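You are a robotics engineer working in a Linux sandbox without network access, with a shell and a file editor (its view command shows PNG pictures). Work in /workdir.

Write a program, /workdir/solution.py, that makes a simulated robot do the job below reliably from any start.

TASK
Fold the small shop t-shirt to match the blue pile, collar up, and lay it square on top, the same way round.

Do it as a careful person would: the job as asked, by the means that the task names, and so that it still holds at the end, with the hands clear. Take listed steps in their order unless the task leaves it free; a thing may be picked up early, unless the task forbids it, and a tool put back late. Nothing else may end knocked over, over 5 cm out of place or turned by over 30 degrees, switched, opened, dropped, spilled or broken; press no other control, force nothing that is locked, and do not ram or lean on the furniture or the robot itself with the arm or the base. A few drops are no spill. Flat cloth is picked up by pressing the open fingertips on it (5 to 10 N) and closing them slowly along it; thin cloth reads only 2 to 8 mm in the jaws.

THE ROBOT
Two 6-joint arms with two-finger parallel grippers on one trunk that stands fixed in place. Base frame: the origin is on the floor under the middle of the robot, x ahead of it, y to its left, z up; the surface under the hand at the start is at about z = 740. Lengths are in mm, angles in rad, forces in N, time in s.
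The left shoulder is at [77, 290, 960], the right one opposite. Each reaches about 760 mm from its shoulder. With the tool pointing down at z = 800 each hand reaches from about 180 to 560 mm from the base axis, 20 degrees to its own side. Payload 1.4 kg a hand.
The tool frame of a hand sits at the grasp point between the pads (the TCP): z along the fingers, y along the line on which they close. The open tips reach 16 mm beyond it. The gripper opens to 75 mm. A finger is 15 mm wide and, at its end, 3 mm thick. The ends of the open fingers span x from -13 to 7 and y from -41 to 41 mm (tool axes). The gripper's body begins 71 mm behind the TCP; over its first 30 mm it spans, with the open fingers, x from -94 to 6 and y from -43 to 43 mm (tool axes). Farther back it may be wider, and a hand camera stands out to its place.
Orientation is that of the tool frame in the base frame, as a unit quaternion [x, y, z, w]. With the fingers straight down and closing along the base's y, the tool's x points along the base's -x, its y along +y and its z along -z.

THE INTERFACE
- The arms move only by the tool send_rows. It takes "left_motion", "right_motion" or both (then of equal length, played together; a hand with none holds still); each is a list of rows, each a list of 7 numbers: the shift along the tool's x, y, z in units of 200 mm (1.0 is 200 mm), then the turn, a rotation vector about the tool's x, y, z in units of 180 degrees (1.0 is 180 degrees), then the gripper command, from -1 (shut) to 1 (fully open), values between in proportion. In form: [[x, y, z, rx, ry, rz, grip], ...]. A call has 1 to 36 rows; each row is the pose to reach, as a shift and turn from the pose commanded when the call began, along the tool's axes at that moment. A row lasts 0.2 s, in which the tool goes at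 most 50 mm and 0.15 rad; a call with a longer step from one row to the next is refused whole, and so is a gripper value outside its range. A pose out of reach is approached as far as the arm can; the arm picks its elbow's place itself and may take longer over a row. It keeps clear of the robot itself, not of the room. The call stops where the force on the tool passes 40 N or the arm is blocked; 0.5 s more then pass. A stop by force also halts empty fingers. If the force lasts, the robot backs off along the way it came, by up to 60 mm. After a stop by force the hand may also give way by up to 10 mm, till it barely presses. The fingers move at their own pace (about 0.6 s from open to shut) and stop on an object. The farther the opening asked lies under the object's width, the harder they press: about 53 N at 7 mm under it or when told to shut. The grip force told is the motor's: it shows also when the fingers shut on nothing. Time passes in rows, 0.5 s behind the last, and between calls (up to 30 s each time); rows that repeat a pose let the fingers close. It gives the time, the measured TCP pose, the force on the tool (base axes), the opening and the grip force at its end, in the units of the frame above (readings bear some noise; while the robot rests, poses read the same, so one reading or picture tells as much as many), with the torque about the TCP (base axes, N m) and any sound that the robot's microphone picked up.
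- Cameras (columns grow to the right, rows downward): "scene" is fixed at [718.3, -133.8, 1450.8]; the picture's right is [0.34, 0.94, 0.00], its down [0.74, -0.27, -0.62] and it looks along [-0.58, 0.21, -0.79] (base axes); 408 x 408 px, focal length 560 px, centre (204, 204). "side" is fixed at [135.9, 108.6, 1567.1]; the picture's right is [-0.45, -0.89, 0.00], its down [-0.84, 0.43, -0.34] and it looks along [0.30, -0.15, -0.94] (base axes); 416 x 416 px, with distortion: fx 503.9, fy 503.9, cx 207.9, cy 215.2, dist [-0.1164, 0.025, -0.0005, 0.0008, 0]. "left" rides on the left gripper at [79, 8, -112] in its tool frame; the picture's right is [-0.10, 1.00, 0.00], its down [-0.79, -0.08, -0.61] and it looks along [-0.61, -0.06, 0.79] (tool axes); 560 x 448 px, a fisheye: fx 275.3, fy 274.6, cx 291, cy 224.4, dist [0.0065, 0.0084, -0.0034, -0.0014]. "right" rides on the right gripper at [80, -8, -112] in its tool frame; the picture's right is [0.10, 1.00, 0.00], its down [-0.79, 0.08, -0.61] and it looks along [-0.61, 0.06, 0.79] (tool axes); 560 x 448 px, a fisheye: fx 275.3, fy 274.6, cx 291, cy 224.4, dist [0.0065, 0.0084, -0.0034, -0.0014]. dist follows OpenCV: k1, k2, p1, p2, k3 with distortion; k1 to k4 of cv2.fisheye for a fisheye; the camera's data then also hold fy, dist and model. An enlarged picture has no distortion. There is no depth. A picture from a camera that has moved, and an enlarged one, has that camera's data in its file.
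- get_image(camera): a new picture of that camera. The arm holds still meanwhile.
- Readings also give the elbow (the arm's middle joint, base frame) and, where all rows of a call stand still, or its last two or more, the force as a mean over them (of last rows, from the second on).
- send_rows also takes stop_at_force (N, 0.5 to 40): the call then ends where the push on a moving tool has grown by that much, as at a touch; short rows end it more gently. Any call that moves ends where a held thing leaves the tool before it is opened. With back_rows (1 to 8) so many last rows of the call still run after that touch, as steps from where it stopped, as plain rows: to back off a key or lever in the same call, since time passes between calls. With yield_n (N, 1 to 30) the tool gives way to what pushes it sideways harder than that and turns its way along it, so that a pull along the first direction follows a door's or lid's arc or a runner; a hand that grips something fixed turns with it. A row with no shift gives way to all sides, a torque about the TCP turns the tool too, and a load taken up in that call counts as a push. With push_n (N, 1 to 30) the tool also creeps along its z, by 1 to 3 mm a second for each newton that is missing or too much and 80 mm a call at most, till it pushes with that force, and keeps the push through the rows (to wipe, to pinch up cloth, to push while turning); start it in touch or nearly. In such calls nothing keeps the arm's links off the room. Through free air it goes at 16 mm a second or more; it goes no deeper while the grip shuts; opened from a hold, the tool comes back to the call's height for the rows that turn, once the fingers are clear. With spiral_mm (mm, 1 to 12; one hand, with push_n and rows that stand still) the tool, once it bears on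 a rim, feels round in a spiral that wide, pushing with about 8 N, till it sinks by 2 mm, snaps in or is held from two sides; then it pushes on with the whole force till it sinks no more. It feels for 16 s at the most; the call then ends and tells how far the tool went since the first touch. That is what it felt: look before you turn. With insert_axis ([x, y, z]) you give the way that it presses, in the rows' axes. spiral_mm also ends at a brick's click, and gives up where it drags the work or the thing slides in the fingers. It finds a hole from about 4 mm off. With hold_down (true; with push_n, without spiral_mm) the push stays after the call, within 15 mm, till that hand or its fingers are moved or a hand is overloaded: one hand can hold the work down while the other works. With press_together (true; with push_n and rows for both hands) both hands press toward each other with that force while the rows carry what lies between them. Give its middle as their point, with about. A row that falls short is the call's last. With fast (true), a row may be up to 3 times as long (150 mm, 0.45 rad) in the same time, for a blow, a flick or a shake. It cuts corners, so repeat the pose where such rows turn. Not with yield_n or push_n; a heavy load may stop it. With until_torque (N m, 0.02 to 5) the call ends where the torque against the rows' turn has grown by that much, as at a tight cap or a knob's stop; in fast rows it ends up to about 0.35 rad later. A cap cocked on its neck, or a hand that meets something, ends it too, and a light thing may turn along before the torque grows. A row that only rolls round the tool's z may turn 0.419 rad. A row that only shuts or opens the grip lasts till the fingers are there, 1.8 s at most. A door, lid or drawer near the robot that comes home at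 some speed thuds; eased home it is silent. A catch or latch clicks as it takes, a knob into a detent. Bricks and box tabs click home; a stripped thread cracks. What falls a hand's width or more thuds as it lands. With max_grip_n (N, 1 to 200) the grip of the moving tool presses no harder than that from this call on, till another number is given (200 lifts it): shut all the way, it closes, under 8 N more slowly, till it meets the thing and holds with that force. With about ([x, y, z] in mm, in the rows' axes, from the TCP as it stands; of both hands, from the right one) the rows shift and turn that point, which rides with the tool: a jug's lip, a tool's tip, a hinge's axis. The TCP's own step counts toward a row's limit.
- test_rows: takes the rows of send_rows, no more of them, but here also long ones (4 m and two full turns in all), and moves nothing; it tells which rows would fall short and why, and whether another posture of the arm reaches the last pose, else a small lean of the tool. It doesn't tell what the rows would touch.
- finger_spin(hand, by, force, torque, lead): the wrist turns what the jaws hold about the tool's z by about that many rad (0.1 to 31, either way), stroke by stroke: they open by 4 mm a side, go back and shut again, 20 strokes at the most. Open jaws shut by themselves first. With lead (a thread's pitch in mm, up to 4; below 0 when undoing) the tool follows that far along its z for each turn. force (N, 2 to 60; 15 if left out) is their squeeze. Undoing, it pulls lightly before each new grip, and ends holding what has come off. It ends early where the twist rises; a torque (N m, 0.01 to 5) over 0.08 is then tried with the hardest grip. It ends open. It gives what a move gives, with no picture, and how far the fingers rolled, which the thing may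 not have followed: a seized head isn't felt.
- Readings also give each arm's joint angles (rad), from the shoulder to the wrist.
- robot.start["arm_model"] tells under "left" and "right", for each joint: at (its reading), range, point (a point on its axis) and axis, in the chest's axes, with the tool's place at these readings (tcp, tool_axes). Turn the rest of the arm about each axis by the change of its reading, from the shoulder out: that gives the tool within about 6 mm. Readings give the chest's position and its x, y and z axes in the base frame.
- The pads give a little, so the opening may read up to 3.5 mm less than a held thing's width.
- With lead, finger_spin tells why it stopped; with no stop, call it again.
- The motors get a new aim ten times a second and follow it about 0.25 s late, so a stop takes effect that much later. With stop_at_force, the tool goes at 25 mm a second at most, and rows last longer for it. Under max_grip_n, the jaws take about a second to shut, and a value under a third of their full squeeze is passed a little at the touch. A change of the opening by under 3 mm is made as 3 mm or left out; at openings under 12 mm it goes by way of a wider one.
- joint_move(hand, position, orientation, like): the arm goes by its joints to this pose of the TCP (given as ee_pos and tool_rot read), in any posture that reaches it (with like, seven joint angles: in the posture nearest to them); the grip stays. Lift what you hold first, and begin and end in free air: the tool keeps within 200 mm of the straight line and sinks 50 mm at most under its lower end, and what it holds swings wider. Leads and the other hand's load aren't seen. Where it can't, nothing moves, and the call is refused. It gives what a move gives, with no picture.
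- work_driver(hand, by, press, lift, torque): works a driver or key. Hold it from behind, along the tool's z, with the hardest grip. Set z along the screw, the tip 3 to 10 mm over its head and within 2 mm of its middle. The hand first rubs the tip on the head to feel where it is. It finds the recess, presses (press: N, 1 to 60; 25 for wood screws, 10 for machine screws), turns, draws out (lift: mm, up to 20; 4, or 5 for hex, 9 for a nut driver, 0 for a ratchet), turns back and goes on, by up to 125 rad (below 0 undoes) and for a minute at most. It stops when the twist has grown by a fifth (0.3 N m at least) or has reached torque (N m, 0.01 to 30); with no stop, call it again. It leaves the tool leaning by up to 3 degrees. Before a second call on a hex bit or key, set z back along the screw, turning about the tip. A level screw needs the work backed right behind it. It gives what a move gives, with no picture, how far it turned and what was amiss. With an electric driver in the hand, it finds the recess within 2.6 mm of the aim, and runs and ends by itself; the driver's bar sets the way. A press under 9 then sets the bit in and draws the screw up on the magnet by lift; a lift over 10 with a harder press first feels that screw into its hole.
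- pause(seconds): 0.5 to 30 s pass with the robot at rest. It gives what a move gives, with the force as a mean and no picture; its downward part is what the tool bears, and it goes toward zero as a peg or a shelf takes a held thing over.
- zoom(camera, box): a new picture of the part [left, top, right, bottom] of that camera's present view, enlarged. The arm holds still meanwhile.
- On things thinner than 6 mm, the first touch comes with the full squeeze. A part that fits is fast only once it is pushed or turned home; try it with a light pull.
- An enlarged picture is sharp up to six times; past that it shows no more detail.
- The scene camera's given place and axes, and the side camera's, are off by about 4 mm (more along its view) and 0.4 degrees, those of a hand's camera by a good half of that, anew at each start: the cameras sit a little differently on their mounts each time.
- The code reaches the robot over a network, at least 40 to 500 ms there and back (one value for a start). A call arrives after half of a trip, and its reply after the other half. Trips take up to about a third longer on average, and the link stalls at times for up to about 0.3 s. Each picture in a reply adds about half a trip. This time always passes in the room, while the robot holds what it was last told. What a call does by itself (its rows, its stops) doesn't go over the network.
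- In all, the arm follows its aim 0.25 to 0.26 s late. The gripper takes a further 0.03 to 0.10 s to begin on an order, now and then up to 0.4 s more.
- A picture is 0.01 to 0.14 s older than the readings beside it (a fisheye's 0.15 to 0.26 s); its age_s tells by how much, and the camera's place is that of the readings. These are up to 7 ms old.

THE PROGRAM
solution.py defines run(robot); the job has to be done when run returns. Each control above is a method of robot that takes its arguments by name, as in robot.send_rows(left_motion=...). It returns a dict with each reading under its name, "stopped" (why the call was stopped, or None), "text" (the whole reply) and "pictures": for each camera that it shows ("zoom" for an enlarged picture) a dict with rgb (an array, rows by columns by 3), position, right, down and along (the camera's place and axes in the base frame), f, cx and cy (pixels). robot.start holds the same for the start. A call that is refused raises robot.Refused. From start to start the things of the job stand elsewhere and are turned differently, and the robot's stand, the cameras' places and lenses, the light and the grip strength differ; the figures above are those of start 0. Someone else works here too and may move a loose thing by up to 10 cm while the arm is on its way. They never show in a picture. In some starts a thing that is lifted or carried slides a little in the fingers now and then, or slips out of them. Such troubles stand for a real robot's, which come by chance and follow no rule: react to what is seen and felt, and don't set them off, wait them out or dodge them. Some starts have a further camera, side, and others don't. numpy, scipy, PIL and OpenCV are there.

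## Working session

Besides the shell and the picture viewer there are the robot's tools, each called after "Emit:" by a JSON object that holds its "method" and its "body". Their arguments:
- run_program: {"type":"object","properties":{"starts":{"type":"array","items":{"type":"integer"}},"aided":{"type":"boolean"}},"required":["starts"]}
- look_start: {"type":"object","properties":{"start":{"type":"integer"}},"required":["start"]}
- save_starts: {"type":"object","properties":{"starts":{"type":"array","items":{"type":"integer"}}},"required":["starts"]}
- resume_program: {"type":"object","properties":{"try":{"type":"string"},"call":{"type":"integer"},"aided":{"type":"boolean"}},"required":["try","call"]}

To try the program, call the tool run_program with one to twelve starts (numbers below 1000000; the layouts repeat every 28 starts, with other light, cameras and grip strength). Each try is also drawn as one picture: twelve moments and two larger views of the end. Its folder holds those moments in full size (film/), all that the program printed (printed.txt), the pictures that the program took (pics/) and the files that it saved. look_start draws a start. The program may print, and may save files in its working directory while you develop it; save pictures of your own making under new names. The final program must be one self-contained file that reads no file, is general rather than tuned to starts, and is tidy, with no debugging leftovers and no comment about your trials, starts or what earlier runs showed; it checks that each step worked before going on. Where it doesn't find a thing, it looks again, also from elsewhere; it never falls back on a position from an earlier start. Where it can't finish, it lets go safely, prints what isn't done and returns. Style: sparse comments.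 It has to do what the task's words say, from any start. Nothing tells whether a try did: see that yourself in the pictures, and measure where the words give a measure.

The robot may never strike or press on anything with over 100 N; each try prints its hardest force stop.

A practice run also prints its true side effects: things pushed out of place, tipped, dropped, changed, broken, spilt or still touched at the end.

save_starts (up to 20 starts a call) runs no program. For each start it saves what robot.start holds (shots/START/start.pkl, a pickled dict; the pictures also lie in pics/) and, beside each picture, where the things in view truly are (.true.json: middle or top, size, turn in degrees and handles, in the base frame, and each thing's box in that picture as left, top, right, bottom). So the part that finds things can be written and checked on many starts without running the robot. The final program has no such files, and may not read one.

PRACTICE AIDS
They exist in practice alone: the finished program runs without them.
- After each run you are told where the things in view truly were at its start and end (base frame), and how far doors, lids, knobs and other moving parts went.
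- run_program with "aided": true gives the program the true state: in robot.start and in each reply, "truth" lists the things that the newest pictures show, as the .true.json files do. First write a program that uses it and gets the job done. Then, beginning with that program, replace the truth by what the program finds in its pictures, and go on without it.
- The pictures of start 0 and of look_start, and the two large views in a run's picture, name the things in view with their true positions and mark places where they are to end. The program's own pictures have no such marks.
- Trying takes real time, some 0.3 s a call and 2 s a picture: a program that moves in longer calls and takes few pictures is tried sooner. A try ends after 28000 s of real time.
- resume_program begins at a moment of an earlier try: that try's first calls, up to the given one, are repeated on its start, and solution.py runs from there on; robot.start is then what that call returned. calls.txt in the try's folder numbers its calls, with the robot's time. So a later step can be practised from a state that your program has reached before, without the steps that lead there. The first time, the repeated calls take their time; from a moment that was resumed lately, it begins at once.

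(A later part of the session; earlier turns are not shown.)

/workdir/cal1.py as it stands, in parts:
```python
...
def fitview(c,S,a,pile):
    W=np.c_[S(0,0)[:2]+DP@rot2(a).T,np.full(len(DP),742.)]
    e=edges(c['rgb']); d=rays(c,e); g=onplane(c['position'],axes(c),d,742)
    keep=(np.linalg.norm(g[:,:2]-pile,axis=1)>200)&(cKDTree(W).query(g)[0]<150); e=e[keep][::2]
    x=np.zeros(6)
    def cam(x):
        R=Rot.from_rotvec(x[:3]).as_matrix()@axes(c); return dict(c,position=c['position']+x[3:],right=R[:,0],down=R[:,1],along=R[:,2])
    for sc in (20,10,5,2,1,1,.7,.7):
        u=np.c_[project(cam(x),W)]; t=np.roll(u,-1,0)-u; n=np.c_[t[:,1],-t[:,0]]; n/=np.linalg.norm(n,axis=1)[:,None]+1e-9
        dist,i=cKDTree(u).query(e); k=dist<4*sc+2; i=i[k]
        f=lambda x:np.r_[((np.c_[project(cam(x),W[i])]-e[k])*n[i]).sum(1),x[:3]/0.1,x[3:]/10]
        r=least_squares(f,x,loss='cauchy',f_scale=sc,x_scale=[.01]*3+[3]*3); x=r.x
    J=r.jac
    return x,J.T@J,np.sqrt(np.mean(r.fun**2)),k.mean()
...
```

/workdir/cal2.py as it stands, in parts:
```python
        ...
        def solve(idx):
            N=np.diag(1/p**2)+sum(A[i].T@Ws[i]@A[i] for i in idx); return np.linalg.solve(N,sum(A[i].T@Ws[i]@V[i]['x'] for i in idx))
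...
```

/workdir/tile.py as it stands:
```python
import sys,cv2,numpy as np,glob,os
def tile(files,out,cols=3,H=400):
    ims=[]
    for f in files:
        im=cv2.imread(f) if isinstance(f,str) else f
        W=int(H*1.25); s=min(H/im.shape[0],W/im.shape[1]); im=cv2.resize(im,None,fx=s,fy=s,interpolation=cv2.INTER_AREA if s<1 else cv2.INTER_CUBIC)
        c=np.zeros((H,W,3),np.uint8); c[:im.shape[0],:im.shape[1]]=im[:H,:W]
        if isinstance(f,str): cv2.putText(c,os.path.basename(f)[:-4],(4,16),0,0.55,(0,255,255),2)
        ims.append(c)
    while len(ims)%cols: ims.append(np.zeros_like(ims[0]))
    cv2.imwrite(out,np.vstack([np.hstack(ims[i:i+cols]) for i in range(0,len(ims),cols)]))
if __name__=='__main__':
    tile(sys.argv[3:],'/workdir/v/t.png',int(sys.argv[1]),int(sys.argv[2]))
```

```bash
cd /workdir; mkdir -p src; cat > src/a_base.py <<'E'
"""Fold a t-shirt that lies face down and lay it square on the pile of folded ones."""
import cv2
import numpy as np
from scipy.spatial.transform import Rotation

HANDS = ("left", "right")
SIDE = {"left": 1, "right": -1}
TABLE = 740.0
CLOTH = TABLE + 2
UP = np.array([0.0, 0.0, 1.0])
TIP = np.array([-2.0, 0.0, 16.0])
JOINTS = [0, 1, 3, 4, 5, 6]


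class Failed(Exception):
    pass


def turn(vector):
    return cv2.Rodrigues(np.asarray(vector, float))[0]


def turn_between(a, b):
    return Rotation.from_matrix(b @ a.T).as_rotvec()


def skew(v):
    return np.array([[0, -v[2], v[1]], [v[2], 0, -v[0]], [-v[1], v[0], 0]])


def unit(v):
    return np.asarray(v, float) / (np.linalg.norm(v) + 1e-12)


def heading(v):
    return np.degrees(np.arctan2(v[1], v[0]))


def wrap(angle, period=360):
    return (angle + period / 2) % period - period / 2


def spin(angle):
    c, s = np.cos(np.radians(angle)), np.sin(np.radians(angle))
    return np.array([[c, -s], [s, c]])


def at_height(p, z):
    return np.array([p[0], p[1], z], float)


def attitude(yaw, tilt=0.0, roll=0.0):
    """Fingers down, tilted toward the heading yaw; unrolled, they close across that heading."""
    return Rotation.from_euler("ZYZ", [yaw, -tilt, roll], degrees=True).as_matrix() @ np.diag([-1.0, 1, -1])


class Frame:
    """A place on the table: u runs toward the collar, v to the left of it."""

    def __init__(self, origin, angle):
        self.origin, self.angle = np.array(origin[:2], float), float(angle)

    def __call__(self, u, v, z=CLOTH):
        return at_height(self.origin + spin(self.angle) @ [u, v], z)

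    def local(self, points):
        return (np.asarray(points)[..., :2] - self.origin) @ spin(self.angle)


class Arm:
    """Kinematics, and a linear model of how the true hand differs from the one that is read."""

    # joint offsets, tool mount, sag of the pitch joints, base mount
    PRIOR = np.array([0.008, 0.012, 0.025, 0.05, 0.035, 0.05] + [0.03] * 3 + [3] * 3 + [0.02] * 3 + [0.005] * 3 + [3] * 3)

    def __init__(self, name, start):
        model = start["arm_model"][name]
        chest, axes = np.array(start["chest position"]), np.array(start["chest axes"]).T
        self.at = np.array(model["at"])[JOINTS]
        self.range = np.array(model["range"])[JOINTS]
        self.points = chest + np.array(model["point"])[JOINTS] @ axes.T
        self.axes = np.array([unit(axes @ model["axis"][j]) for j in JOINTS])
        self.tcp = chest + axes @ model["tcp"]
        self.tool = Rotation.from_matrix(axes @ np.array(model["tool_axes"]).T).as_matrix()
        self.base = self.points[0][:2]
        self.error = np.zeros(len(self.PRIOR))

    def forward(self, q):
        R, t, points, axes = np.eye(3), np.zeros(3), [], []
        for point, axis, angle in zip(self.points, self.axes, q - self.at):
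            points.append(R @ point + t)
            axes.append(R @ axis)
            step = turn(axis * angle)
            t, R = t + R @ (point - step @ point), R @ step
        P, points, axes = R @ self.tcp + t, np.array(points), np.array(axes)
        return P, R @ self.tool, np.vstack([axes.T, np.cross(axes, P - points).T]), points

    def inverse(self, P, R):
        """Joint angles for a pose of the TCP, and the miss that remains."""
        q = self.at.copy()
        weight = np.array([200.0] * 3 + [1] * 3)
        for _ in range(40):
            p, r, J, _ = self.forward(q)
            miss = np.r_[turn_between(r, R), P - p] * weight
            if np.linalg.norm(miss) < 0.5:
                break
            J = J * weight[:, None]
            step = np.linalg.solve(J.T @ J + 100 * np.eye(6), J.T @ miss)
            q = np.clip(q + step * min(1, 0.5 / np.abs(step).max()), self.range[:, 0] + 0.03, self.range[:, 1] - 0.03)
        return q, np.linalg.norm(miss)

    def basis(self, q):
        """The turn and shift at the TCP that each error term causes."""
        P, R, J, points = self.forward(q)
        outward = unit(at_height(points[3] - points[0], 0))
        masses = [(points[2], 0.8), (points[3], 0.7), ((P + points[4]) / 2, 1.0)]
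        load = [sum(m * (p - points[k + 1]) @ outward for p, m in masses[k:]) / 1000 for k in range(3)]
        mount = np.eye(6)
        mount[3:, :3] = -skew(P - points[0])
        return np.hstack([J, np.kron(np.eye(2), R), J[:, 1:4] * load, mount])

    def true_tip(self, P, R, q):
        twist = self.basis(q) @ self.error
        R = turn(twist[:3]) @ R
        return P + twist[3:] + R @ TIP, R

    def aim_for(self, tip, R):
        P = tip - R @ TIP
        twist = self.basis(self.inverse(P, R)[0]) @ self.error
        return P - twist[3:], turn(-twist[:3]) @ R

    def reaches(self, tip, R):
        return self.inverse(*self.aim_for(tip, R))[1] < 2

    def bearing(self, p):
        return heading(p[:2] - self.base)

    def distance(self, p):
        return np.linalg.norm(p[:2] - self.base)
E
cat > src/b_view.py <<'E'


class View:
    """A picture, its camera's pose, and which of its pixels show cloth or table."""

    def __init__(self, picture, arm=None, q=None):
        self.picture, self.arm = picture, arm
        self.given = np.array(picture["position"], float), np.c_[picture["right"], picture["down"], picture["along"]]
        self.pivot, self.basis = self.given[0], None
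        if arm:
            self.pivot, self.basis = arm.forward(q)[0], arm.basis(q)
        self.extra = np.zeros(6)
        self.update()
        rgb = cv2.GaussianBlur(picture["rgb"].astype(np.float32), (0, 0), 0.8)
        self.blueness = (rgb[..., 2] - rgb[..., 0]) / (rgb.sum(2) + 15)
        self.blue = cv2.morphologyEx(np.uint8(self.blueness > 0.11), cv2.MORPH_OPEN, np.ones((3, 3), np.uint8))
        self.wood = np.uint8(self.blueness < -0.12)

    def update(self):
        twist = self.extra + (self.basis @ self.arm.error if self.arm else 0)
        R = turn(twist[:3])
        self.position, self.axes = self.pivot + twist[3:] + R @ (self.given[0] - self.pivot), R @ self.given[1]

    def project(self, points):
        c = self.picture
        x, y, z = np.moveaxis((np.asarray(points, float) - self.position) @ self.axes, -1, 0)
        k = c.get("dist")
        if c.get("model") == "fisheye":
            r = np.hypot(x, y) + 1e-9
            t = np.arctan2(r, z)
            gain = t * np.polyval([*k[3::-1], 1], t * t) / r
            a, b, seen = x * gain, y * gain, t < 1.05
        else:
            a, b = x / np.maximum(z, 1e-3), y / np.maximum(z, 1e-3)
            r2 = a * a + b * b
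            seen = (z > 0) & (r2 < 1.2)
            if k is not None:
                gain = np.polyval([k[4], k[1], k[0], 1], r2)
                a, b = (a * gain + 2 * k[2] * a * b + k[3] * (r2 + 2 * a * a),
                        b * gain + 2 * k[3] * a * b + k[2] * (r2 + 2 * b * b))
        return np.where(seen, c["cx"] + c["f"] * a, -99), np.where(seen, c["cy"] + c.get("fy", c["f"]) * b, -99)

    def rays(self, pixels):
        c = self.picture
        p = (pixels - [c["cx"], c["cy"]]) / [c["f"], c.get("fy", c["f"])]
        k = c.get("dist")
        if c.get("model") == "fisheye":
            t = r = np.linalg.norm(p, axis=1) + 1e-9
            for _ in range(5):
                t = r / np.polyval([*k[3::-1], 1], t * t)
            return np.c_[p * (np.sin(t) / r)[:, None], np.cos(t)]
        if k is not None and len(p):
            p = cv2.undistortPoints(p[:, None], np.eye(3), np.array(k, float))[:, 0]
        d = np.c_[p, np.ones(len(p))]
        return d / np.linalg.norm(d, axis=1)[:, None]

    def on_plane(self, rays, z):
        d = rays @ self.axes.T
        return self.position + d * ((z - self.position[2]) / np.minimum(d[:, 2], -0.05))[:, None]

    def sample(self, image, points):
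        u, v = self.project(points)
        return cv2.remap(image, np.float32(u - 0.5), np.float32(v - 0.5), cv2.INTER_LINEAR)

    def edges(self):
        """Rays to the border between cloth and table, and to points just outside it."""
        s, kernel = self.blueness, np.ones((7, 7), np.uint8)
        near = (cv2.dilate(self.blue, kernel) & cv2.dilate(self.wood, kernel)).astype(bool)
        slope = np.dstack(np.gradient(cv2.GaussianBlur(s, (0, 0), 1.5))[::-1])
        pixels, outward = [], []
        for dx, dy in ((1, 0), (0, 1)):
            a, b = s[:-1, :-1], s[dy:s.shape[0] - 1 + dy, dx:s.shape[1] - 1 + dx]
            y, x = np.nonzero((a * b < 0) & near[:-1, :-1])
            pixels.append(np.c_[x, y] + 0.5 + np.outer(a[y, x] / (a[y, x] - b[y, x]), [dx, dy]))
            outward.append(-slope[y, x])
        pixels, outward = np.vstack(pixels)[::2], np.vstack(outward)[::2]
        outward /= np.linalg.norm(outward, axis=1)[:, None] + 1e-9
        return self.rays(pixels), self.rays(pixels + outward[:, ::-1] * [1, -1])

    def ground_edges(self, z, edges=None):
        """Border points on the plane z, their outward normals, and how far one pixel shifts them."""
        rays, along = edges or self.edges()
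        points = self.on_plane(rays, z)
        tangent = (self.on_plane(along, z) - points)[:, :2]
        normals = tangent[:, ::-1] * [1, -1] / (np.linalg.norm(tangent, axis=1)[:, None] + 1e-9)
        sight = points - self.position
        slant = np.hypot(1, (sight[:, :2] * normals).sum(1) / sight[:, 2])
        return points, normals, np.linalg.norm(sight, axis=1) / self.picture["f"] * slant


class Map:
    """The table from above, as the votes of several views: above 0 cloth, below 0 table."""

    LOW, HIGH = np.array([60.0, -900.0]), np.array([960.0, 700.0])

    def __init__(self, views, z=CLOTH, cell=3.0):
        self.cell = cell
        x, y = np.meshgrid(*[np.arange(a, b, cell) for a, b in zip(self.LOW, self.HIGH)], indexing="ij")
        self.points = np.dstack([x, y, np.full(x.shape, z)])
        self.votes, total = np.zeros(x.shape), np.zeros(x.shape)
        for view in views:
            sight = self.points - view.position
            weight = sight[..., 2] ** 2 / (sight ** 2).sum(2) ** 2 * view.picture["f"] ** 2
            vote = view.sample(np.float32(view.blue) - view.wood, self.points)
            self.votes += weight * vote
            total += weight * np.abs(vote)
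        self.votes /= total + 1e-3

    def index(self, p):
        return (np.asarray(p)[..., :2] - self.LOW) / self.cell


class Shirt:
    """The outline of the flat shirt, from the hem's corner round to the middle of the neck."""

    TYPICAL = np.array([(0, 182), (294, 183), (279, 219), (383, 283), (452, 168), (490, 70), (503, 56), (490, 35), (485, 0)], float)

    def __init__(self, frame, half=None):
        self.frame, self.half = frame, self.TYPICAL.copy() if half is None else half

    def outline(self):
        return np.vstack([self.half, self.half[-2::-1] * [1, -1]])

    @classmethod
    def search(cls, views):
        top = Map(views, cell=10.0)
        best = (-1, None)
        for angle in range(-180, 180, 5):
            shape = np.zeros((81, 81), np.uint8)
            corners = (cls(None).outline() - [260, 0]) @ spin(angle).T / top.cell + 40
            cv2.fillPoly(shape, [np.int32(corners[:, ::-1].round())], 1)
            kernel = np.float32(2 * shape) - cv2.dilate(shape, np.ones((9, 9), np.uint8))
            score = cv2.filter2D(top.votes, -1, kernel / np.abs(kernel).sum(), borderType=cv2.BORDER_CONSTANT)
            i = np.unravel_index(score.argmax(), score.shape)
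            if score[i] > best[0]:
                best = score[i], Frame(Frame(top.points[i], angle)(-260, 0), angle)
        return cls(best[1]) if best[0] > 0.4 else None


def nearest_sides(points, normals, polygon):
    """For each point the nearest side that faces its way: index, fraction along, distance, normal."""
    sides = np.roll(polygon, -1, 0) - polygon
    facing = sides[:, ::-1] * [-1, 1] / np.linalg.norm(sides, axis=1)[:, None]
    offset = points[:, None] - polygon
    t = np.clip((offset * sides).sum(2) / (sides ** 2).sum(1), 0, 1)
    distance = np.linalg.norm(offset - t[..., None] * sides, axis=2) + 1e3 * (normals @ facing.T < 0.6)
    k = distance.argmin(1)
    rows = np.arange(len(k))
    return k, t[rows, k], distance[rows, k], facing[k]


def calibrate(shirt, views, arms):
    """Fit the shirt's place and shape and the errors of arms and cameras to the outlines seen."""
    n, m = len(shirt.half), len(Arm.PRIOR)
    first_view = 5 + 2 * n + 2 * m
    free = np.full((n, 2), 4.0)
    free[0, 0] = free[-1, 1] = 0.01
    prior = np.r_[500, 500, 1, 0.05, 0.05, free.ravel(), Arm.PRIOR, Arm.PRIOR,
                  np.concatenate([[0.005] * 3 + [1.5] * 3 if v.arm else [0.005] * 3 + [3] * 3 for v in views])]
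    x, guess = np.zeros(len(prior)), shirt.frame
    edges = [v.edges() for v in views]
    vertex = np.r_[np.arange(n), np.arange(n - 2, -1, -1)]
    mirror = np.c_[np.ones(2 * n - 1), np.where(np.arange(2 * n - 1) < n, 1, -1)]
    slots = {arm: slice(5 + 2 * n + i * m, 5 + 2 * n + (i + 1) * m) for i, arm in enumerate(arms.values())}
    for gate in (40, 30, 20, 12, 8, 5, 3, 2, 2, 2, None):
        shirt.frame = Frame(guess.origin + x[:2], guess.angle + np.degrees(x[2]))
        shirt.half = Shirt.TYPICAL * (1 + x[3:5]) + x[5:5 + 2 * n].reshape(n, 2)
        for arm, slot in slots.items():
            arm.error = x[slot].copy()
        for i, view in enumerate(views):
            view.extra = x[first_view + 6 * i:first_view + 6 * i + 6].copy()
            view.update()
        if gate is None:
            return shirt
        H, g = np.diag(prior ** -2.0), -x / prior ** 2
        polygon, R = shirt.outline(), spin(shirt.frame.angle)
        for i, view in enumerate(views):
            points, normals, blur = view.ground_edges(CLOTH, edges[i])
            local = shirt.frame.local(points)
            k, t, distance, facing = nearest_sides(local, normals @ R, polygon)
            miss = ((local - polygon[k]) * facing).sum(1)
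            J = np.zeros((len(k), len(x)))
            normal = facing @ R.T
            J[:, :2], J[:, 2] = -normal, local[:, 1] * facing[:, 0] - local[:, 0] * facing[:, 1]
            for end, share in ((k, 1 - t), ((k + 1) % len(polygon), t)):
                pull = -facing * mirror[end] * share[:, None]
                J[:, 3:5] += pull * Shirt.TYPICAL[vertex[end]]
                for axis in (0, 1):
                    J[np.arange(len(k)), 5 + 2 * vertex[end] + axis] += pull[:, axis]
            sight = points - view.position
            push = np.c_[normal, -(sight[:, :2] * normal).sum(1) / sight[:, 2]]
            twist = np.c_[np.cross(points - view.pivot, push), push]
            J[:, first_view + 6 * i:first_view + 6 * i + 6] = twist
            if view.arm:
                J[:, slots[view.arm]] = twist @ view.basis
            scale = np.hypot(gate, blur)
            weight = (distance < 4 * scale) / (1 + (distance / scale) ** 2) / (5 * scale) ** 2
            H, g = H + J.T @ (J * weight[:, None]), g - J.T @ (weight * miss)
        x = x + np.linalg.solve(H, g)
E
cat > tcal.py <<'E'
import pickle,json,time
exec(open('src/a_base.py').read()+open('src/b_view.py').read())
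np.set_printoptions(precision=1,suppress=True,linewidth=170)
C=pickle.load(open('cal1.pkl','rb'))
for s in (1,4,7):
  st=pickle.load(open(f'shots/{s}/start.pkl','rb')); L=pickle.load(open(f'runs/007_start{s}/log.pkl','rb'))
  T=[t for t in json.load(open(f'shots/{s}/pics/000_right.true.json'))['things'] if 'neck' in t][0]
  for use,fixed in (((0,11,6,7),['scene','side']),((0,11,6,7),['scene']),((0,11,6,7),[]),((11,6),['scene','side']),(range(13),['scene','side'])):
    arms={h:Arm(h,st) for h in HANDS}
    views=[View(st['pictures'][h],arms[h],np.array(st[h+'_joint angles'])[JOINTS]) for h in HANDS]
    views+=[View(r['pictures'][c]) for r in L for c in fixed if c in r['pictures']]
    for h in HANDS:
        ks=[k for k,r in enumerate(L) if h in r['pictures']]
        views+=[View(L[ks[i]]['pictures'][h],arms[h],np.array(L[ks[i]-1][h+'_joint angles'])[JOINTS]) for i in use]
    t=time.time(); sh=Shirt.search(views); f0=sh.frame; t1=time.time(); calibrate(sh,views,arms)
    E=[]
    for h in HANDS:
        for v in C[(s,h)]:
            if v['fr']<.95: continue
            tw=arms[h].basis(v['q'][JOINTS])@arms[h].error; x=v['x']
            E.append(np.r_[np.degrees(tw[:3]-x[:3]),tw[3:]-x[3:]-np.cross(x[:3],v['tcp']-v['pos'])])
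    print(s,len(use),len(fixed),'%.1f %.1f'%(t1-t,time.time()-t1),'hem err',sh.frame.origin-np.mean(T['own_corners'][:2],0)[:2],'neck err',sh.frame(*sh.half[-1])[:2]-T['neck'][:2],sh.half[0,1].round(1),sh.half[-1,0].round(1),'pose rms',np.sqrt(np.mean(np.square(E),0)))
E
python3 tcal.py
```

```text
1 4 2 0.1 0.2 hem err [-4.5  0.4] neck err [-2.4 -1.7] 182.6 486.4 pose rms [0.5 0.4 0.6 5.7 3.4 2.3]
1 4 1 0.1 0.2 hem err [-5.5  0.2] neck err [-1.3 -2.1] 182.8 488.4 pose rms [0.5 0.4 0.6 6.7 3.5 2.7]
1 4 0 0.1 0.2 hem err [-10.2   1. ] neck err [-7.5 -3.6] 182.6 487.2 pose rms [ 0.5  0.4  0.7 10.7  3.3  2.3]
1 2 2 0.1 0.1 hem err [-3.1 -0.1] neck err [-0.4 -1.7] 182.7 486.9 pose rms [0.5 0.5 0.5 5.9 3.4 2.2]
1 13 2 0.1 0.7 hem err [-8.  -0.1] neck err [-7.6 -3.8] 183.4 484.7 pose rms [0.4 0.4 0.6 7.9 3.5 2.3]
4 4 2 0.1 0.2 hem err [ 4.6 -0.1] neck err [ 3.5 -2.1] 182.0 482.5 pose rms [0.5 0.5 0.5 6.2 2.1 3.4]
4 4 1 0.1 0.2 hem err [ 5.6 -0.4] neck err [ 3.7 -2.5] 181.9 481.7 pose rms [0.5 0.5 0.5 7.1 2.2 3.6]
4 4 0 0.1 0.2 hem err [ 7.3 -0.5] neck err [ 6.  -1.9] 182.0 482.3 pose rms [0.5 0.5 0.5 8.4 2.2 3.5]
4 2 2 0.1 0.1 hem err [4.8 0.3] neck err [ 4.5 -1.8] 182.2 483.3 pose rms [0.4 0.5 0.6 6.5 2.5 3. ]
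4 13 2 0.1 0.6 hem err [ 4.3 -0.6] neck err [ 1.2 -2.7] 182.3 480.5 pose rms [0.4 0.5 0.5 6.2 2.  3.1]
7 4 2 0.1 0.2 hem err [-5.6 -1.1] neck err [-5.9 -3.1] 181.4 483.5 pose rms [0.4 0.5 0.6 6.7 2.5 3.1]
7 4 1 0.1 0.2 hem err [-5.9 -2.3] neck err [-9.6 -6.5] 180.1 479.8 pose rms [0.4 0.5 0.7 7.2 3.1 3.5]
7 4 0 0.1 0.2 hem err [-6.7 -4.5] neck err [ -9.9 -10.6] 180.3 480.0 pose rms [0.4 0.5 0.9 8.2 5.  3.4]
7 2 2 0.1 0.1 hem err [-4.1 -0.9] neck err [-3.  -2.8] 181.7 484.9 pose rms [0.5 0.4 0.6 6.1 2.9 3.5]
7 13 2 0.1 0.6 hem err [-9.4 -2.5] neck err [-11.9  -5.3] 181.8 481.1 pose rms [0.3 0.6 0.6 9.7 3.2 2.8]
```

```bash
cd /workdir; sed -i 's/\[0.005\] \* 3 + \[3\] \* 3)$/[0.005] * 3 + [5] * 3)/' src/a_base.py; grep -n "PRIOR =" src/a_base.py; cat > beam.py <<'E'
import pickle,json,time
exec(open('src/a_base.py').read()+open('src/b_view.py').read())
from tile import tile
ims=[]
for s,c in ((7,'scene'),(9,'scene'),(11,'scene'),(12,'scene'),(4,'scene'),(3,'side')):
    st=pickle.load(open(f'shots/{s}/start.pkl','rb')); v=View(st['pictures'][c]); im=cv2.resize(v.picture['rgb'],None,fx=2,fy=2)[:,:,::-1].copy()
    im=np.uint8(255*(im/255.)**.6)
    for x,z,col in ((120,890,(0,0,255)),(120,830,(0,255,0)),(-120,890,(255,0,0))):
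        u,w=v.project(np.array([[x,y,z] for y in range(-400,401,20)]))
        for a,b in zip(u,w): cv2.circle(im,(int(2*a),int(2*b)),2,col,-1)
    ims.append(im)
tile(ims,'v/t.png',3,440)
E
python3 beam.py
```

```text
74:    PRIOR = np.array([0.008, 0.012, 0.025, 0.05, 0.035, 0.05] + [0.03] * 3 + [3] * 3 + [0.02] * 3 + [0.005] * 3 + [5] * 3)
```

View /workdir/v/t.png

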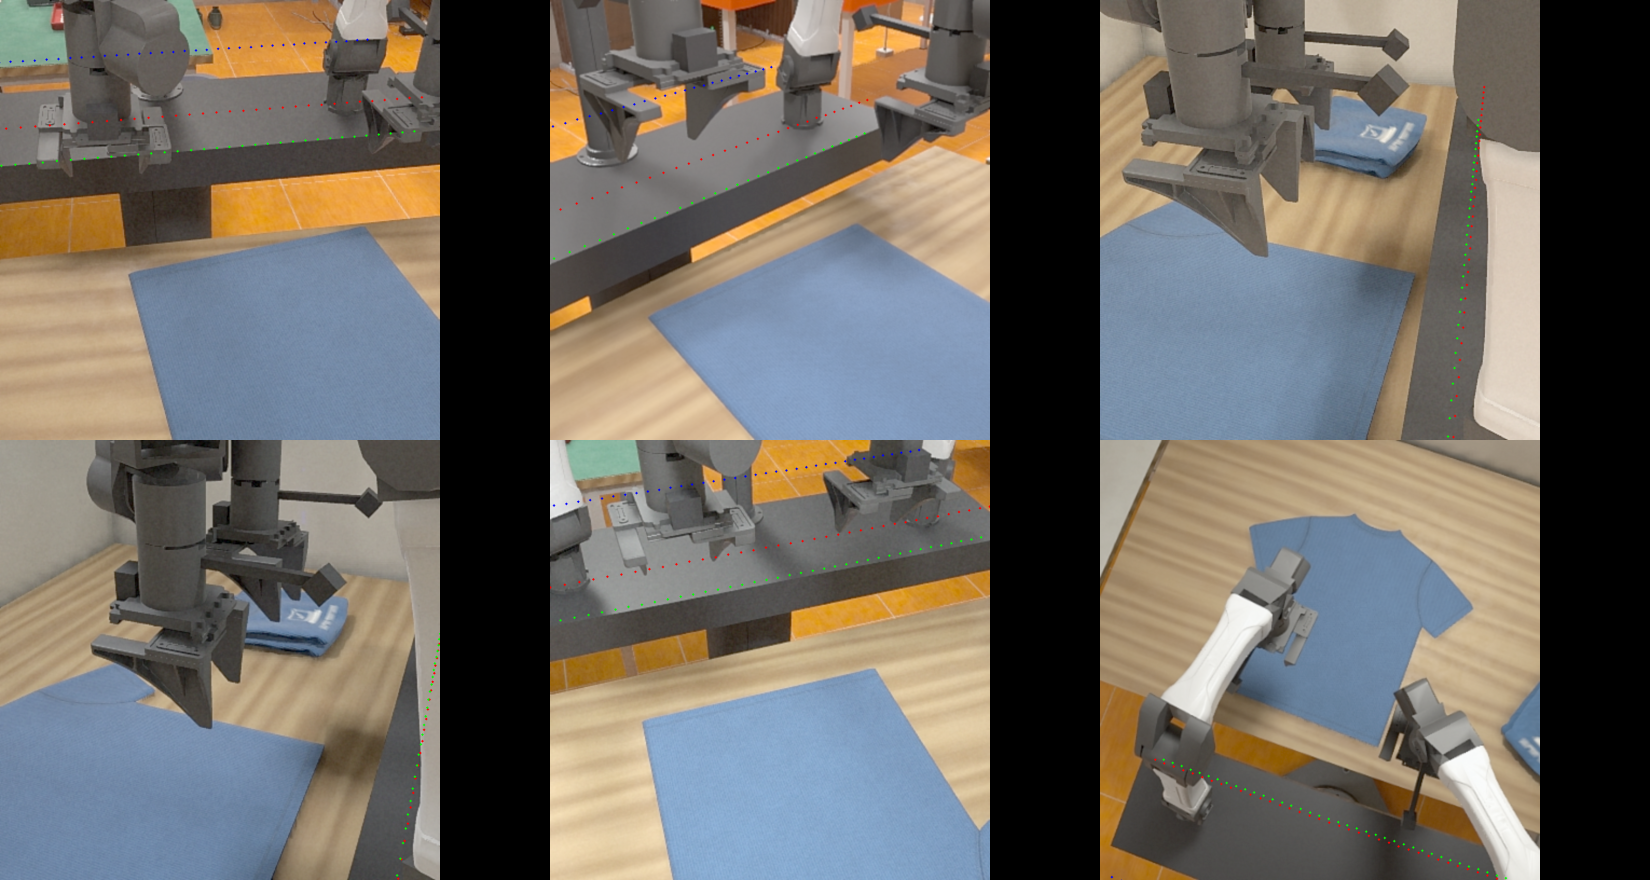

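```bash
cd /workdir; cat > src/c_hands.py <<'E'


class Hands:
    """Moves both hands; a goal is the true place of the fingertips, their attitude and the opening."""

    def __init__(self, robot):
        self.robot, self.state = robot, robot.start
        self.arms = {h: Arm(h, robot.start) for h in HANDS}
        self.command = {h: self.read(h)[:2] for h in HANDS}
        self.opening = {h: self.width(h) for h in HANDS}
        self.goal = {h: self.tip(h) for h in HANDS}

    def read(self, hand):
        s = self.state
        return (np.array(s[hand + "_ee_pos"], float), Rotation.from_quat(s[hand + "_tool_rot"]).as_matrix(),
                np.array(s[hand + "_joint angles"])[JOINTS])

    def tip(self, hand):
        return self.arms[hand].true_tip(*self.read(hand))

    def width(self, hand):
        return self.state[hand + "_width"]

    def view(self, camera):
        picture = self.robot.get_image(camera=camera)["pictures"][camera]
        return View(picture, self.arms[camera], self.read(camera)[2]) if camera in HANDS else View(picture)

    def send(self, rows, **options):
        """Play rows of (TCP, attitude, opening); False if the robot stopped them."""
        for first in range(0, len(next(iter(rows.values()))), 36):
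            part = {h: r[first:first + 36] for h, r in rows.items()}
            motions = {}
            for hand, poses in part.items():
                P, R = self.command[hand]
                motions[hand + "_motion"] = [
                    np.r_[R.T @ (p - P) / 200, R.T @ turn_between(R, r) / np.pi, np.clip(w / 37.5 - 1, -1, 1)].tolist()
                    for p, r, w in poses]
            self.state = self.robot.send_rows(**motions, **options)
            for hand, poses in part.items():
                p, r, self.opening[hand] = poses[-1]
                self.command[hand] = self.read(hand)[:2] if self.state["stopped"] else (p, r)
            if self.state["stopped"]:
                return False
        return True

    def follow(self, paths, speed=200, rest=0, **options):
        """Each hand passes its waypoints (tip, attitude[, opening]) in step with the other."""
        rows = {h: [(*self.command[h], self.opening[h])] for h in paths}
        for points in zip(*paths.values()):
            aims = {h: (*self.arms[h].aim_for(*p[:2]), p[2] if len(p) > 2 else rows[h][-1][2]) for h, p in zip(paths, points)}
            steps = max(max(np.linalg.norm(P - rows[h][-1][0]) / (0.2 * speed),
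                            np.linalg.norm(turn_between(rows[h][-1][1], R)) / 0.14) for h, (P, R, _) in aims.items())
            steps = max(1, int(np.ceil(steps)))
            for hand, (P, R, w) in aims.items():
                p, r, w0 = rows[hand][-1]
                swing = turn_between(r, R)
                rows[hand] += [(p + (P - p) * t, turn(swing * t) @ r, w0 + (w - w0) * t) for t in np.arange(1, steps + 1) / steps]
        self.goal.update({h: p[-1][:2] for h, p in paths.items()})
        return self.send({h: r[1:] + r[-1:] * rest for h, r in rows.items()}, **options)

    def go(self, goals, speed=200, rest=0, **options):
        return self.follow({h: [g] for h, g in goals.items()}, speed, rest, **options)

    def settle(self, hands, tolerance=3.0, rounds=2):
        """Make up for the joints' friction; half of the miss is put down to a drifted command."""
        for _ in range(rounds):
            miss = {h: self.goal[h][0] - self.tip(h)[0] for h in hands}
            miss = {h: m * min(1, 30 / np.linalg.norm(m)) for h, m in miss.items() if np.linalg.norm(m) > tolerance}
            if not miss:
                return
            self.send({h: [(self.command[h][0] + m, self.command[h][1], self.opening[h])] for h, m in miss.items()})
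            for hand, m in miss.items():
                self.command[hand] = self.command[hand][0] - m / 2, self.command[hand][1]

    def press(self, hand, force, openings):
        """Creep straight down to this push and keep it while the fingers pass the given openings."""
        P, R = self.command[hand]
        self.send({hand: [(P, R, w) for w in openings]}, push_n=force, insert_axis=(R.T @ -UP).tolist())
        self.command[hand] = at_height(P, self.read(hand)[0][2] - 2 * force), R
E
cat > src/dbg.py <<'E'

import os, pickle, time
np.set_printoptions(precision=1, suppress=True, linewidth=170)
T0 = time.time(); LOGF = open("log.txt", "w"); REC = []
def log(*a): print(*a, file=LOGF, flush=True)
class Spy:
    def __init__(s, r): s.r = r; s.start = r.start; s.Refused = r.Refused; s.n = 0; s.truth = r.start.get("truth")
    def __getattr__(s, name):
        def call(**k):
            o = getattr(s.r, name)(**k); s.n += 1
            if o.get("truth") and o.get("pictures"): s.truth = o["truth"]
            if o.get("stopped"): log("  !!", s.n, o["stopped"][:200])
            ex = [l for l in o["text"].split("\n") if not l.startswith(("left", "right", "time_s", "chest", "stopped", "taken", "pictures"))]
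            if ex and name != "get_image": log("  >>", s.n, ex)
            return o
        return call
def show(H, tag, hs=HANDS):
    for h in hs:
        p, R = H.tip(h)
        log(f"{tag} #{H.robot.n} t={H.state['time_s']:.1f}/{time.time()-T0:.0f} {h} tip={p} err={p-H.goal[h][0]} rerr={np.degrees(turn_between(H.goal[h][1],R))} F={np.array(H.state[h+'_contact_force'])} w={H.width(h)}")
NS = [0]
def snap(H, tag, *cams):
    out = []
    for c in cams:
        v = H.view(c); out.append(v); NS[0] += 1
        cv2.imwrite(f"s{NS[0]:02d}_{tag}_{c}.jpg", v.picture["rgb"][:, :, ::-1], [1, 93])
        REC.append(dict(tag=tag, cam=c, picture=v.picture, position=v.position, axes=v.axes, n=H.robot.n))
    pickle.dump(REC, open("rec.pkl", "wb"))
    return out
def start_number():
    import re
    return os.getcwd()
E
cat > src/x_common.py <<'E'

def survey(H):
    views = [View(H.state["pictures"][h], H.arms[h], H.read(h)[2]) for h in HANDS]
    fixed = [c for c in H.state["pictures"] if c not in HANDS]
    for k, (p, yaw, tilt, roll) in enumerate((((480, 150, 900), -20, 15, 20), ((420, 250, 955), -5, 10, -70), ((300, 400, 930), 20, 0, -60))):
        H.go({h: (np.array(p) * [1, SIDE[h], 1], attitude(yaw * SIDE[h], tilt, roll * SIDE[h]), 20) for h in HANDS}, 240, rest=1)
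        views += [H.view(h) for h in HANDS]
    views += [H.view(c) for c in fixed]
    shirt = calibrate(Shirt.search(views), views, H.arms)
    H.goal = {h: H.tip(h) for h in HANDS}
    log("shirt", shirt.frame.origin, shirt.frame.angle, shirt.half.ravel())
    pickle.dump(dict(err={h: H.arms[h].error for h in HANDS}, origin=shirt.frame.origin, angle=shirt.frame.angle), open("cal.pkl", "wb"))
    return shirt

def lean(H, h, tip, yaw, lo=0):
    for tilt in range(lo, 46, 5):
        R = attitude(yaw, tilt)
        if H.arms[h].reaches(tip + 15 * unit(at_height(tip[:2] - H.arms[h].base, 0)) + 15 * UP, R): break
    return R

def pinch(H, goals, opening=36, force=6, via=60, pics=True):
    H.follow({h: [(p + via * UP, R, opening), (p + 14 * UP, R, opening)] for h, (p, R) in goals.items()})
    H.settle(goals); show(H, "hover", goals)
    for h in goals:
        H.press(h, force, [opening] * 8); show(H, "pressed", [h])
        if pics: snap(H, "pressed", h)
        H.press(h, force, [opening * .6, opening * .3, 0, 0]); show(H, "closed", [h])
        if pics: snap(H, "closed", h)

def arc(a, b, apex, end, n=8):
    return [at_height(a + (b - a) * (1 - np.cos(t)) / 2, TABLE + apex * np.sin(t) ** 1.3 + end * t / np.pi + 4) for t in np.linspace(0, np.pi, n + 1)[1:]]
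def blend(Ra, Rb, t): return turn(turn_between(Ra, Rb) * t) @ Ra
def park(H):
    H.follow({h: [(at_height(H.goal[h][0], max(H.goal[h][0][2], 850)), H.goal[h][1]), (np.array([320, 430 * SIDE[h], 930]), attitude(20 * SIDE[h], 0, -60 * SIDE[h]))] for h in HANDS}, 240)
E
cat > src/e4.py <<'E'

def carry(H, moves, sweep):
    paths = {}
    for h, (a, b, Rb, apex) in moves.items():
        pts = arc(a, b, apex, 10); Ra = H.goal[h][1]
        paths[h] = [(p, blend(Ra, Rb, (i + 1) / len(pts))) for i, p in enumerate(pts)]
    H.follow(paths, 120); show(H, "carried", moves)
    snap(H, "carried", "side", *moves)
    H.follow({h: [(p[-1][0], p[-1][1], 40), (p[-1][0] + sweep, p[-1][1], 40), (p[-1][0] + sweep + 70 * UP, p[-1][1], 40)] for h, p in paths.items()}, 120)
    snap(H, "released", *moves)

def run(robot):
    key = round(float(robot.start["pictures"]["scene"]["position"][0]), 1)
    var = KEYS[key]; log("variant", var, os.getcwd())
    H = Hands(Spy(robot)); S = survey(H).frame
    for h in ("right", "left"):
        s = SIDE[h]; o = "left" if h == "right" else "right"; A = S.angle
        inward = (S(0, 0) - S(0, s))
        sa, sb = S(355, s * 250), S(355, -s * 22)
        Rsa, Rsb = lean(H, h, sa, A), lean(H, h, sb, A - 25 * s)
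        if var in (0, 1):
            ha, hb = S(22, s * 168), S(22, s * 50)
            Rh = attitude(A + s * 90, 15); op = 36
            if var == 1: ha, hb = S(45, s * 170), S(45, s * 42)
            H.go({h: (sa + 120 * UP, Rsa), o: (S(60, -s * 60, 880), attitude(A + s * 60, 10))}, 240)
            pinch(H, {h: (sa, Rsa), o: (ha, Rh)})
            carry(H, {h: (sa, sb, Rsb, 110), o: (ha, hb, attitude(A + s * 90, 0), 50)}, 25 * inward)
        else:
            ha, hb = S(25, s * 168), S(25, s * 58)
            Rh = attitude(A, -12)
            steps = [(sa, Rsa, sb, Rsb, 110), (ha, Rh, hb, Rh, 45)]
            if var == 3: steps = steps[::-1]
            if var == 4:
                steps = [(S(200, s * 168), attitude(A, 0), S(200, s * 56), attitude(A, 10), 50)] + steps
            for a, Ra, b, Rb, apex in steps:
                pinch(H, {h: (a, Ra)}, via=100)
                carry(H, {h: (a, b, Rb, apex)}, 25 * inward)
                snap(H, "step", "side")
                if var == 4 and apex == 110: break
        park(H); snap(H, "side", "side", h)
E
cat > build.py <<'E'
import sys,pickle,os
# usage: build.py exp start1 start2 ...
src=''.join(open(f'src/{f}.py').read() for f in ['a_base','b_view','c_hands','dbg','x_common'])
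keys={}
for i,s in enumerate(sys.argv[2:]):
    d=pickle.load(open(f'shots/{s}/start.pkl','rb')); keys[round(float(d['pictures']['scene']['position'][0]),1)]=i
assert len(keys)==len(sys.argv[2:])
open('solution.py','w').write(src+f'\nKEYS={keys}\n'+open(f'src/{sys.argv[1]}.py').read())
E
```

```text
(no output)
```

Emit:
{"method": "save_starts", "body": {"starts": [57,85,113,141,169,197,225,253,281,309]}}

```text
shots/57: start.pkl, pics/000_scene.true.json, pics/000_right.true.json, pics/000_left.true.json, pics/000_side.true.json
shots/85: start.pkl, pics/000_scene.true.json, pics/000_right.true.json, pics/000_left.true.json, pics/000_side.true.json
shots/113: start.pkl, pics/000_scene.true.json, pics/000_right.true.json, pics/000_left.true.json, pics/000_side.true.json
shots/141: start.pkl, pics/000_scene.true.json, pics/000_right.true.json, pics/000_left.true.json, pics/000_side.true.json
shots/169: start.pkl, pics/000_scene.true.json, pics/000_right.true.json, pics/000_left.true.json, pics/000_side.true.json
shots/197: start.pkl, pics/000_scene.true.json, pics/000_right.true.json, pics/000_left.true.json, pics/000_side.true.json
shots/225: start.pkl, pics/000_scene.true.json, pics/000_right.true.json, pics/000_left.true.json, pics/000_side.true.json
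shots/253: start.pkl, pics/000_scene.true.json, pics/000_right.true.json, pics/000_left.true.json, pics/000_side.true.json
shots/281: start.pkl, pics/000_scene.true.json, pics/000_right.true.json, pics/000_left.true.json, pics/000_side.true.json
shots/309: start.pkl, pics/000_scene.true.json, pics/000_right.true.json, pics/000_left.true.json, pics/000_side.true.json
```

```bash
cd /workdir; python3 - <<'E'
import pickle,json,glob
for s in (1,29,57,85,113,141,169,197,225,253,281,309):
    d=pickle.load(open(f'shots/{s}/start.pkl','rb')); T=json.load(open(f'shots/{s}/pics/000_right.true.json'))['things']
    print(s,list(d['pictures']),d['pictures']['scene']['position'],d['pictures'].get('side',{}).get('position'),d['left_ee_pos'],[t['centre'] for t in T])
E
```

```text
1 ['scene', 'right', 'left', 'side'] [ 734.5 -205.  1435.7] [ 181.4   26.7 1924.6] [306.5, 136.4, 951.7] [[505.0, -23.0, 742.0], [424.0, -450.0, 771.0], [433.0, -438.0, 750.0]]
29 ['scene', 'right', 'left', 'side'] [ 762.6  110.5 1429.4] [ 173.6  -49.8 1565.9] [262.0, 70.1, 1014.7] [[505.0, -23.0, 742.0], [424.0, -450.0, 771.0], [433.0, -438.0, 750.0]]
57 ['scene', 'right', 'left', 'side'] [ 498.4 -542.4 1291.3] [ 372.5  189.9 1562.3] [304.6, 136.3, 983.3] [[505.0, -23.0, 742.0], [424.0, -450.0, 771.0], [433.0, -438.0, 750.0]]
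85 ['scene', 'right', 'left', 'side'] [ 811.4  301.2 1270.7] [ 237.2  -86.2 1578.7] [313.2, 110.3, 951.9] [[505.0, -23.0, 742.0], [424.0, -450.0, 771.0], [433.0, -438.0, 750.0]]
113 ['scene', 'right', 'left', 'side'] [ 408.2  405.1 1397.5] [ 389.8 -277.9 1560. ] [321.9, 80.5, 952.7] [[505.0, -23.0, 742.0], [424.0, -450.0, 771.0], [433.0, -438.0, 750.0]]
141 ['scene', 'right', 'left', 'side'] [ 156.  -565.5 1259.1] [  20.7  -95.3 1880.2] [319.4, 97.4, 952.1] [[505.0, -23.0, 742.0], [424.0, -450.0, 771.0], [433.0, -438.0, 750.0]]
169 ['scene', 'right', 'left', 'side'] [ 835.8 -369.5 1239.7] [ 170.7 -140.2 1553.6] [312.0, 113.6, 972.3] [[505.0, -23.0, 742.0], [424.0, -450.0, 771.0], [433.0, -438.0, 750.0]]
197 ['scene', 'right', 'left', 'side'] [ 816.6  -94.2 1399.7] [ 158.8  -31.7 1559.8] [311.3, 115.2, 951.7] [[505.0, -23.0, 742.0], [424.0, -450.0, 771.0], [433.0, -438.0, 750.0]]
225 ['scene', 'right', 'left', 'side'] [ 841.8   78.8 1369.4] [ 278.   -52.5 1584.3] [255.6, 90.5, 1016.7] [[505.0, -23.0, 742.0], [424.0, -450.0, 771.0], [433.0, -438.0, 750.0]]
253 ['scene', 'right', 'left', 'side'] [ 810.7 -155.7 1405.3] [ 122.6  -95.1 1549.4] [315.8, 117.0, 951.4] [[505.0, -23.0, 742.0], [424.0, -450.0, 771.0], [433.0, -438.0, 750.0]]
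281 ['scene', 'right', 'left', 'side'] [ 860.4 -288.9 1301.7] [ 250.1  -60.9 1583.9] [261.0, 88.8, 1007.8] [[505.0, -23.0, 742.0], [424.0, -450.0, 771.0], [433.0, -438.0, 750.0]]
309 ['scene', 'right', 'left', 'side'] [ 800.3 -110.6 1412.9] [ 145.1  -52.7 1554.8] [309.6, 120.5, 951.8] [[505.0, -23.0, 742.0], [424.0, -450.0, 771.0], [433.0, -438.0, 750.0]]
```

```bash
cd /workdir; python3 build.py e4 29 169 197 253 309
```

```text
(no output)
```

Emit:
{"method": "run_program", "body": {"starts": [29,169,197,253,309]}}

```text
start 29: the program ran to its end; ended at 56 s after 55 calls; force stops 0; side effects: none; picture: runs/009_start29/film.png
truly, at the start (base frame, mm): small shop t-shirt middle [505.0, -23.0, 742.0], its own corners (two of the hem, then the upper outer ends) [[236.0, -192.0, 742.0], [255.0, 172.0, 743.0], [646.0, 244.0, 743.0], [617.0, -304.0, 743.0]], the middle of its top edge [729.0, -35.0, 742.0], 100% lying open; folded blue t-shirt middle [424.0, -450.0, 771.0], turned -70.0 degrees; folded blue t-shirt middle [433.0, -438.0, 750.0], turned -73.0 degrees
truly, at the end (base frame, mm): small shop t-shirt middle [505.0, -23.0, 742.0], its own corners (two of the hem, then the upper outer ends) [[236.0, -192.0, 742.0], [255.0, 172.0, 742.0], [646.0, 244.0, 742.0], [616.0, -304.0, 742.0]], the middle of its top edge [729.0, -35.0, 742.0], 100% lying open; folded blue t-shirt middle [433.0, -438.0, 750.0], turned -73.0 degrees; folded blue t-shirt middle [424.0, -450.0, 771.0], turned -70.0 degrees

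start 169: the program ran to its end; ended at 63 s after 55 calls; force stops 1, the hardest at 40 N; side effects: none; picture: runs/009_start169/film.png
truly, at the start (base frame, mm): small shop t-shirt middle [505.0, -23.0, 742.0], its own corners (two of the hem, then the upper outer ends) [[236.0, -192.0, 742.0], [255.0, 172.0, 743.0], [646.0, 244.0, 743.0], [617.0, -304.0, 743.0]], the middle of its top edge [729.0, -35.0, 742.0], 100% lying open; folded blue t-shirt middle [424.0, -450.0, 771.0], turned -70.0 degrees; folded blue t-shirt middle [433.0, -438.0, 750.0], turned -73.0 degrees
truly, at the end (base frame, mm): small shop t-shirt middle [482.0, -19.0, 745.0], its own corners (two of the hem, then the upper outer ends) [[240.0, -165.0, 742.0], [253.0, 168.0, 748.0], [605.0, 226.0, 753.0], [559.0, -279.0, 754.0]], the middle of its top edge [680.0, -40.0, 742.0], 91% lying open; folded blue t-shirt middle [433.0, -438.0, 750.0], turned -73.0 degrees; folded blue t-shirt middle [424.0, -450.0, 771.0], turned -70.0 degrees

start 197: the program ran to its end; ended at 83 s after 68 calls; force stops 0; side effects: none; picture: runs/009_start197/film.png
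truly, at the start (base frame, mm): small shop t-shirt middle [505.0, -23.0, 742.0], its own corners (two of the hem, then the upper outer ends) [[236.0, -192.0, 742.0], [255.0, 172.0, 743.0], [646.0, 244.0, 743.0], [617.0, -304.0, 743.0]], the middle of its top edge [729.0, -35.0, 742.0], 100% lying open; folded blue t-shirt middle [424.0, -450.0, 771.0], turned -70.0 degrees; folded blue t-shirt middle [433.0, -438.0, 750.0], turned -73.0 degrees
truly, at the end (base frame, mm): small shop t-shirt middle [502.0, -40.0, 745.0], its own corners (two of the hem, then the upper outer ends) [[253.0, -59.0, 760.0], [255.0, 98.0, 749.0], [624.0, -50.0, 763.0], [588.0, -285.0, 742.0]], the middle of its top edge [723.0, -29.0, 742.0], 70% lying open; folded blue t-shirt middle [424.0, -450.0, 771.0], turned -70.0 degrees; folded blue t-shirt middle [433.0, -438.0, 750.0], turned -73.0 degrees; red pack middle [463.0, 770.0, 751.0], turned 0.0 degrees

start 253: the program ran to its end; ended at 89 s after 69 calls; force stops 0; side effects: none; picture: runs/009_start253/film.png
truly, at the start (base frame, mm): small shop t-shirt middle [505.0, -23.0, 742.0], its own corners (two of the hem, then the upper outer ends) [[236.0, -192.0, 742.0], [255.0, 172.0, 743.0], [646.0, 244.0, 743.0], [617.0, -304.0, 743.0]], the middle of its top edge [729.0, -35.0, 742.0], 100% lying open; folded blue t-shirt middle [424.0, -450.0, 771.0], turned -70.0 degrees; folded blue t-shirt middle [433.0, -438.0, 750.0], turned -73.0 degrees
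truly, at the end (base frame, mm): small shop t-shirt middle [497.0, -23.0, 746.0], its own corners (two of the hem, then the upper outer ends) [[255.0, -51.0, 756.0], [259.0, 37.0, 752.0], [603.0, -52.0, 750.0], [606.0, -16.0, 758.0]], the middle of its top edge [719.0, -34.0, 742.0], 60% lying open; folded blue t-shirt middle [424.0, -450.0, 771.0], turned -70.0 degrees; folded blue t-shirt middle [433.0, -438.0, 750.0], turned -73.0 degrees; red pack middle [463.0, 770.0, 751.0], turned 0.0 degrees

start 309: the program ran to its end; ended at 74 s after 69 calls; force stops 0; side effects: none; picture: runs/009_start309/film.png
truly, at the start (base frame, mm): small shop t-shirt middle [505.0, -23.0, 742.0], its own corners (two of the hem, then the upper outer ends) [[236.0, -192.0, 742.0], [255.0, 172.0, 743.0], [646.0, 244.0, 743.0], [617.0, -304.0, 743.0]], the middle of its top edge [729.0, -35.0, 742.0], 100% lying open; folded blue t-shirt middle [424.0, -450.0, 771.0], turned -70.0 degrees; folded blue t-shirt middle [433.0, -438.0, 750.0], turned -73.0 degrees
truly, at the end (base frame, mm): small shop t-shirt middle [497.0, -12.0, 745.0], its own corners (two of the hem, then the upper outer ends) [[246.0, -64.0, 749.0], [261.0, 173.0, 743.0], [593.0, 79.0, 761.0], [541.0, -248.0, 742.0]], the middle of its top edge [720.0, -33.0, 742.0], 80% lying open; red pack middle [463.0, 770.0, 751.0], turned 0.0 degrees
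```

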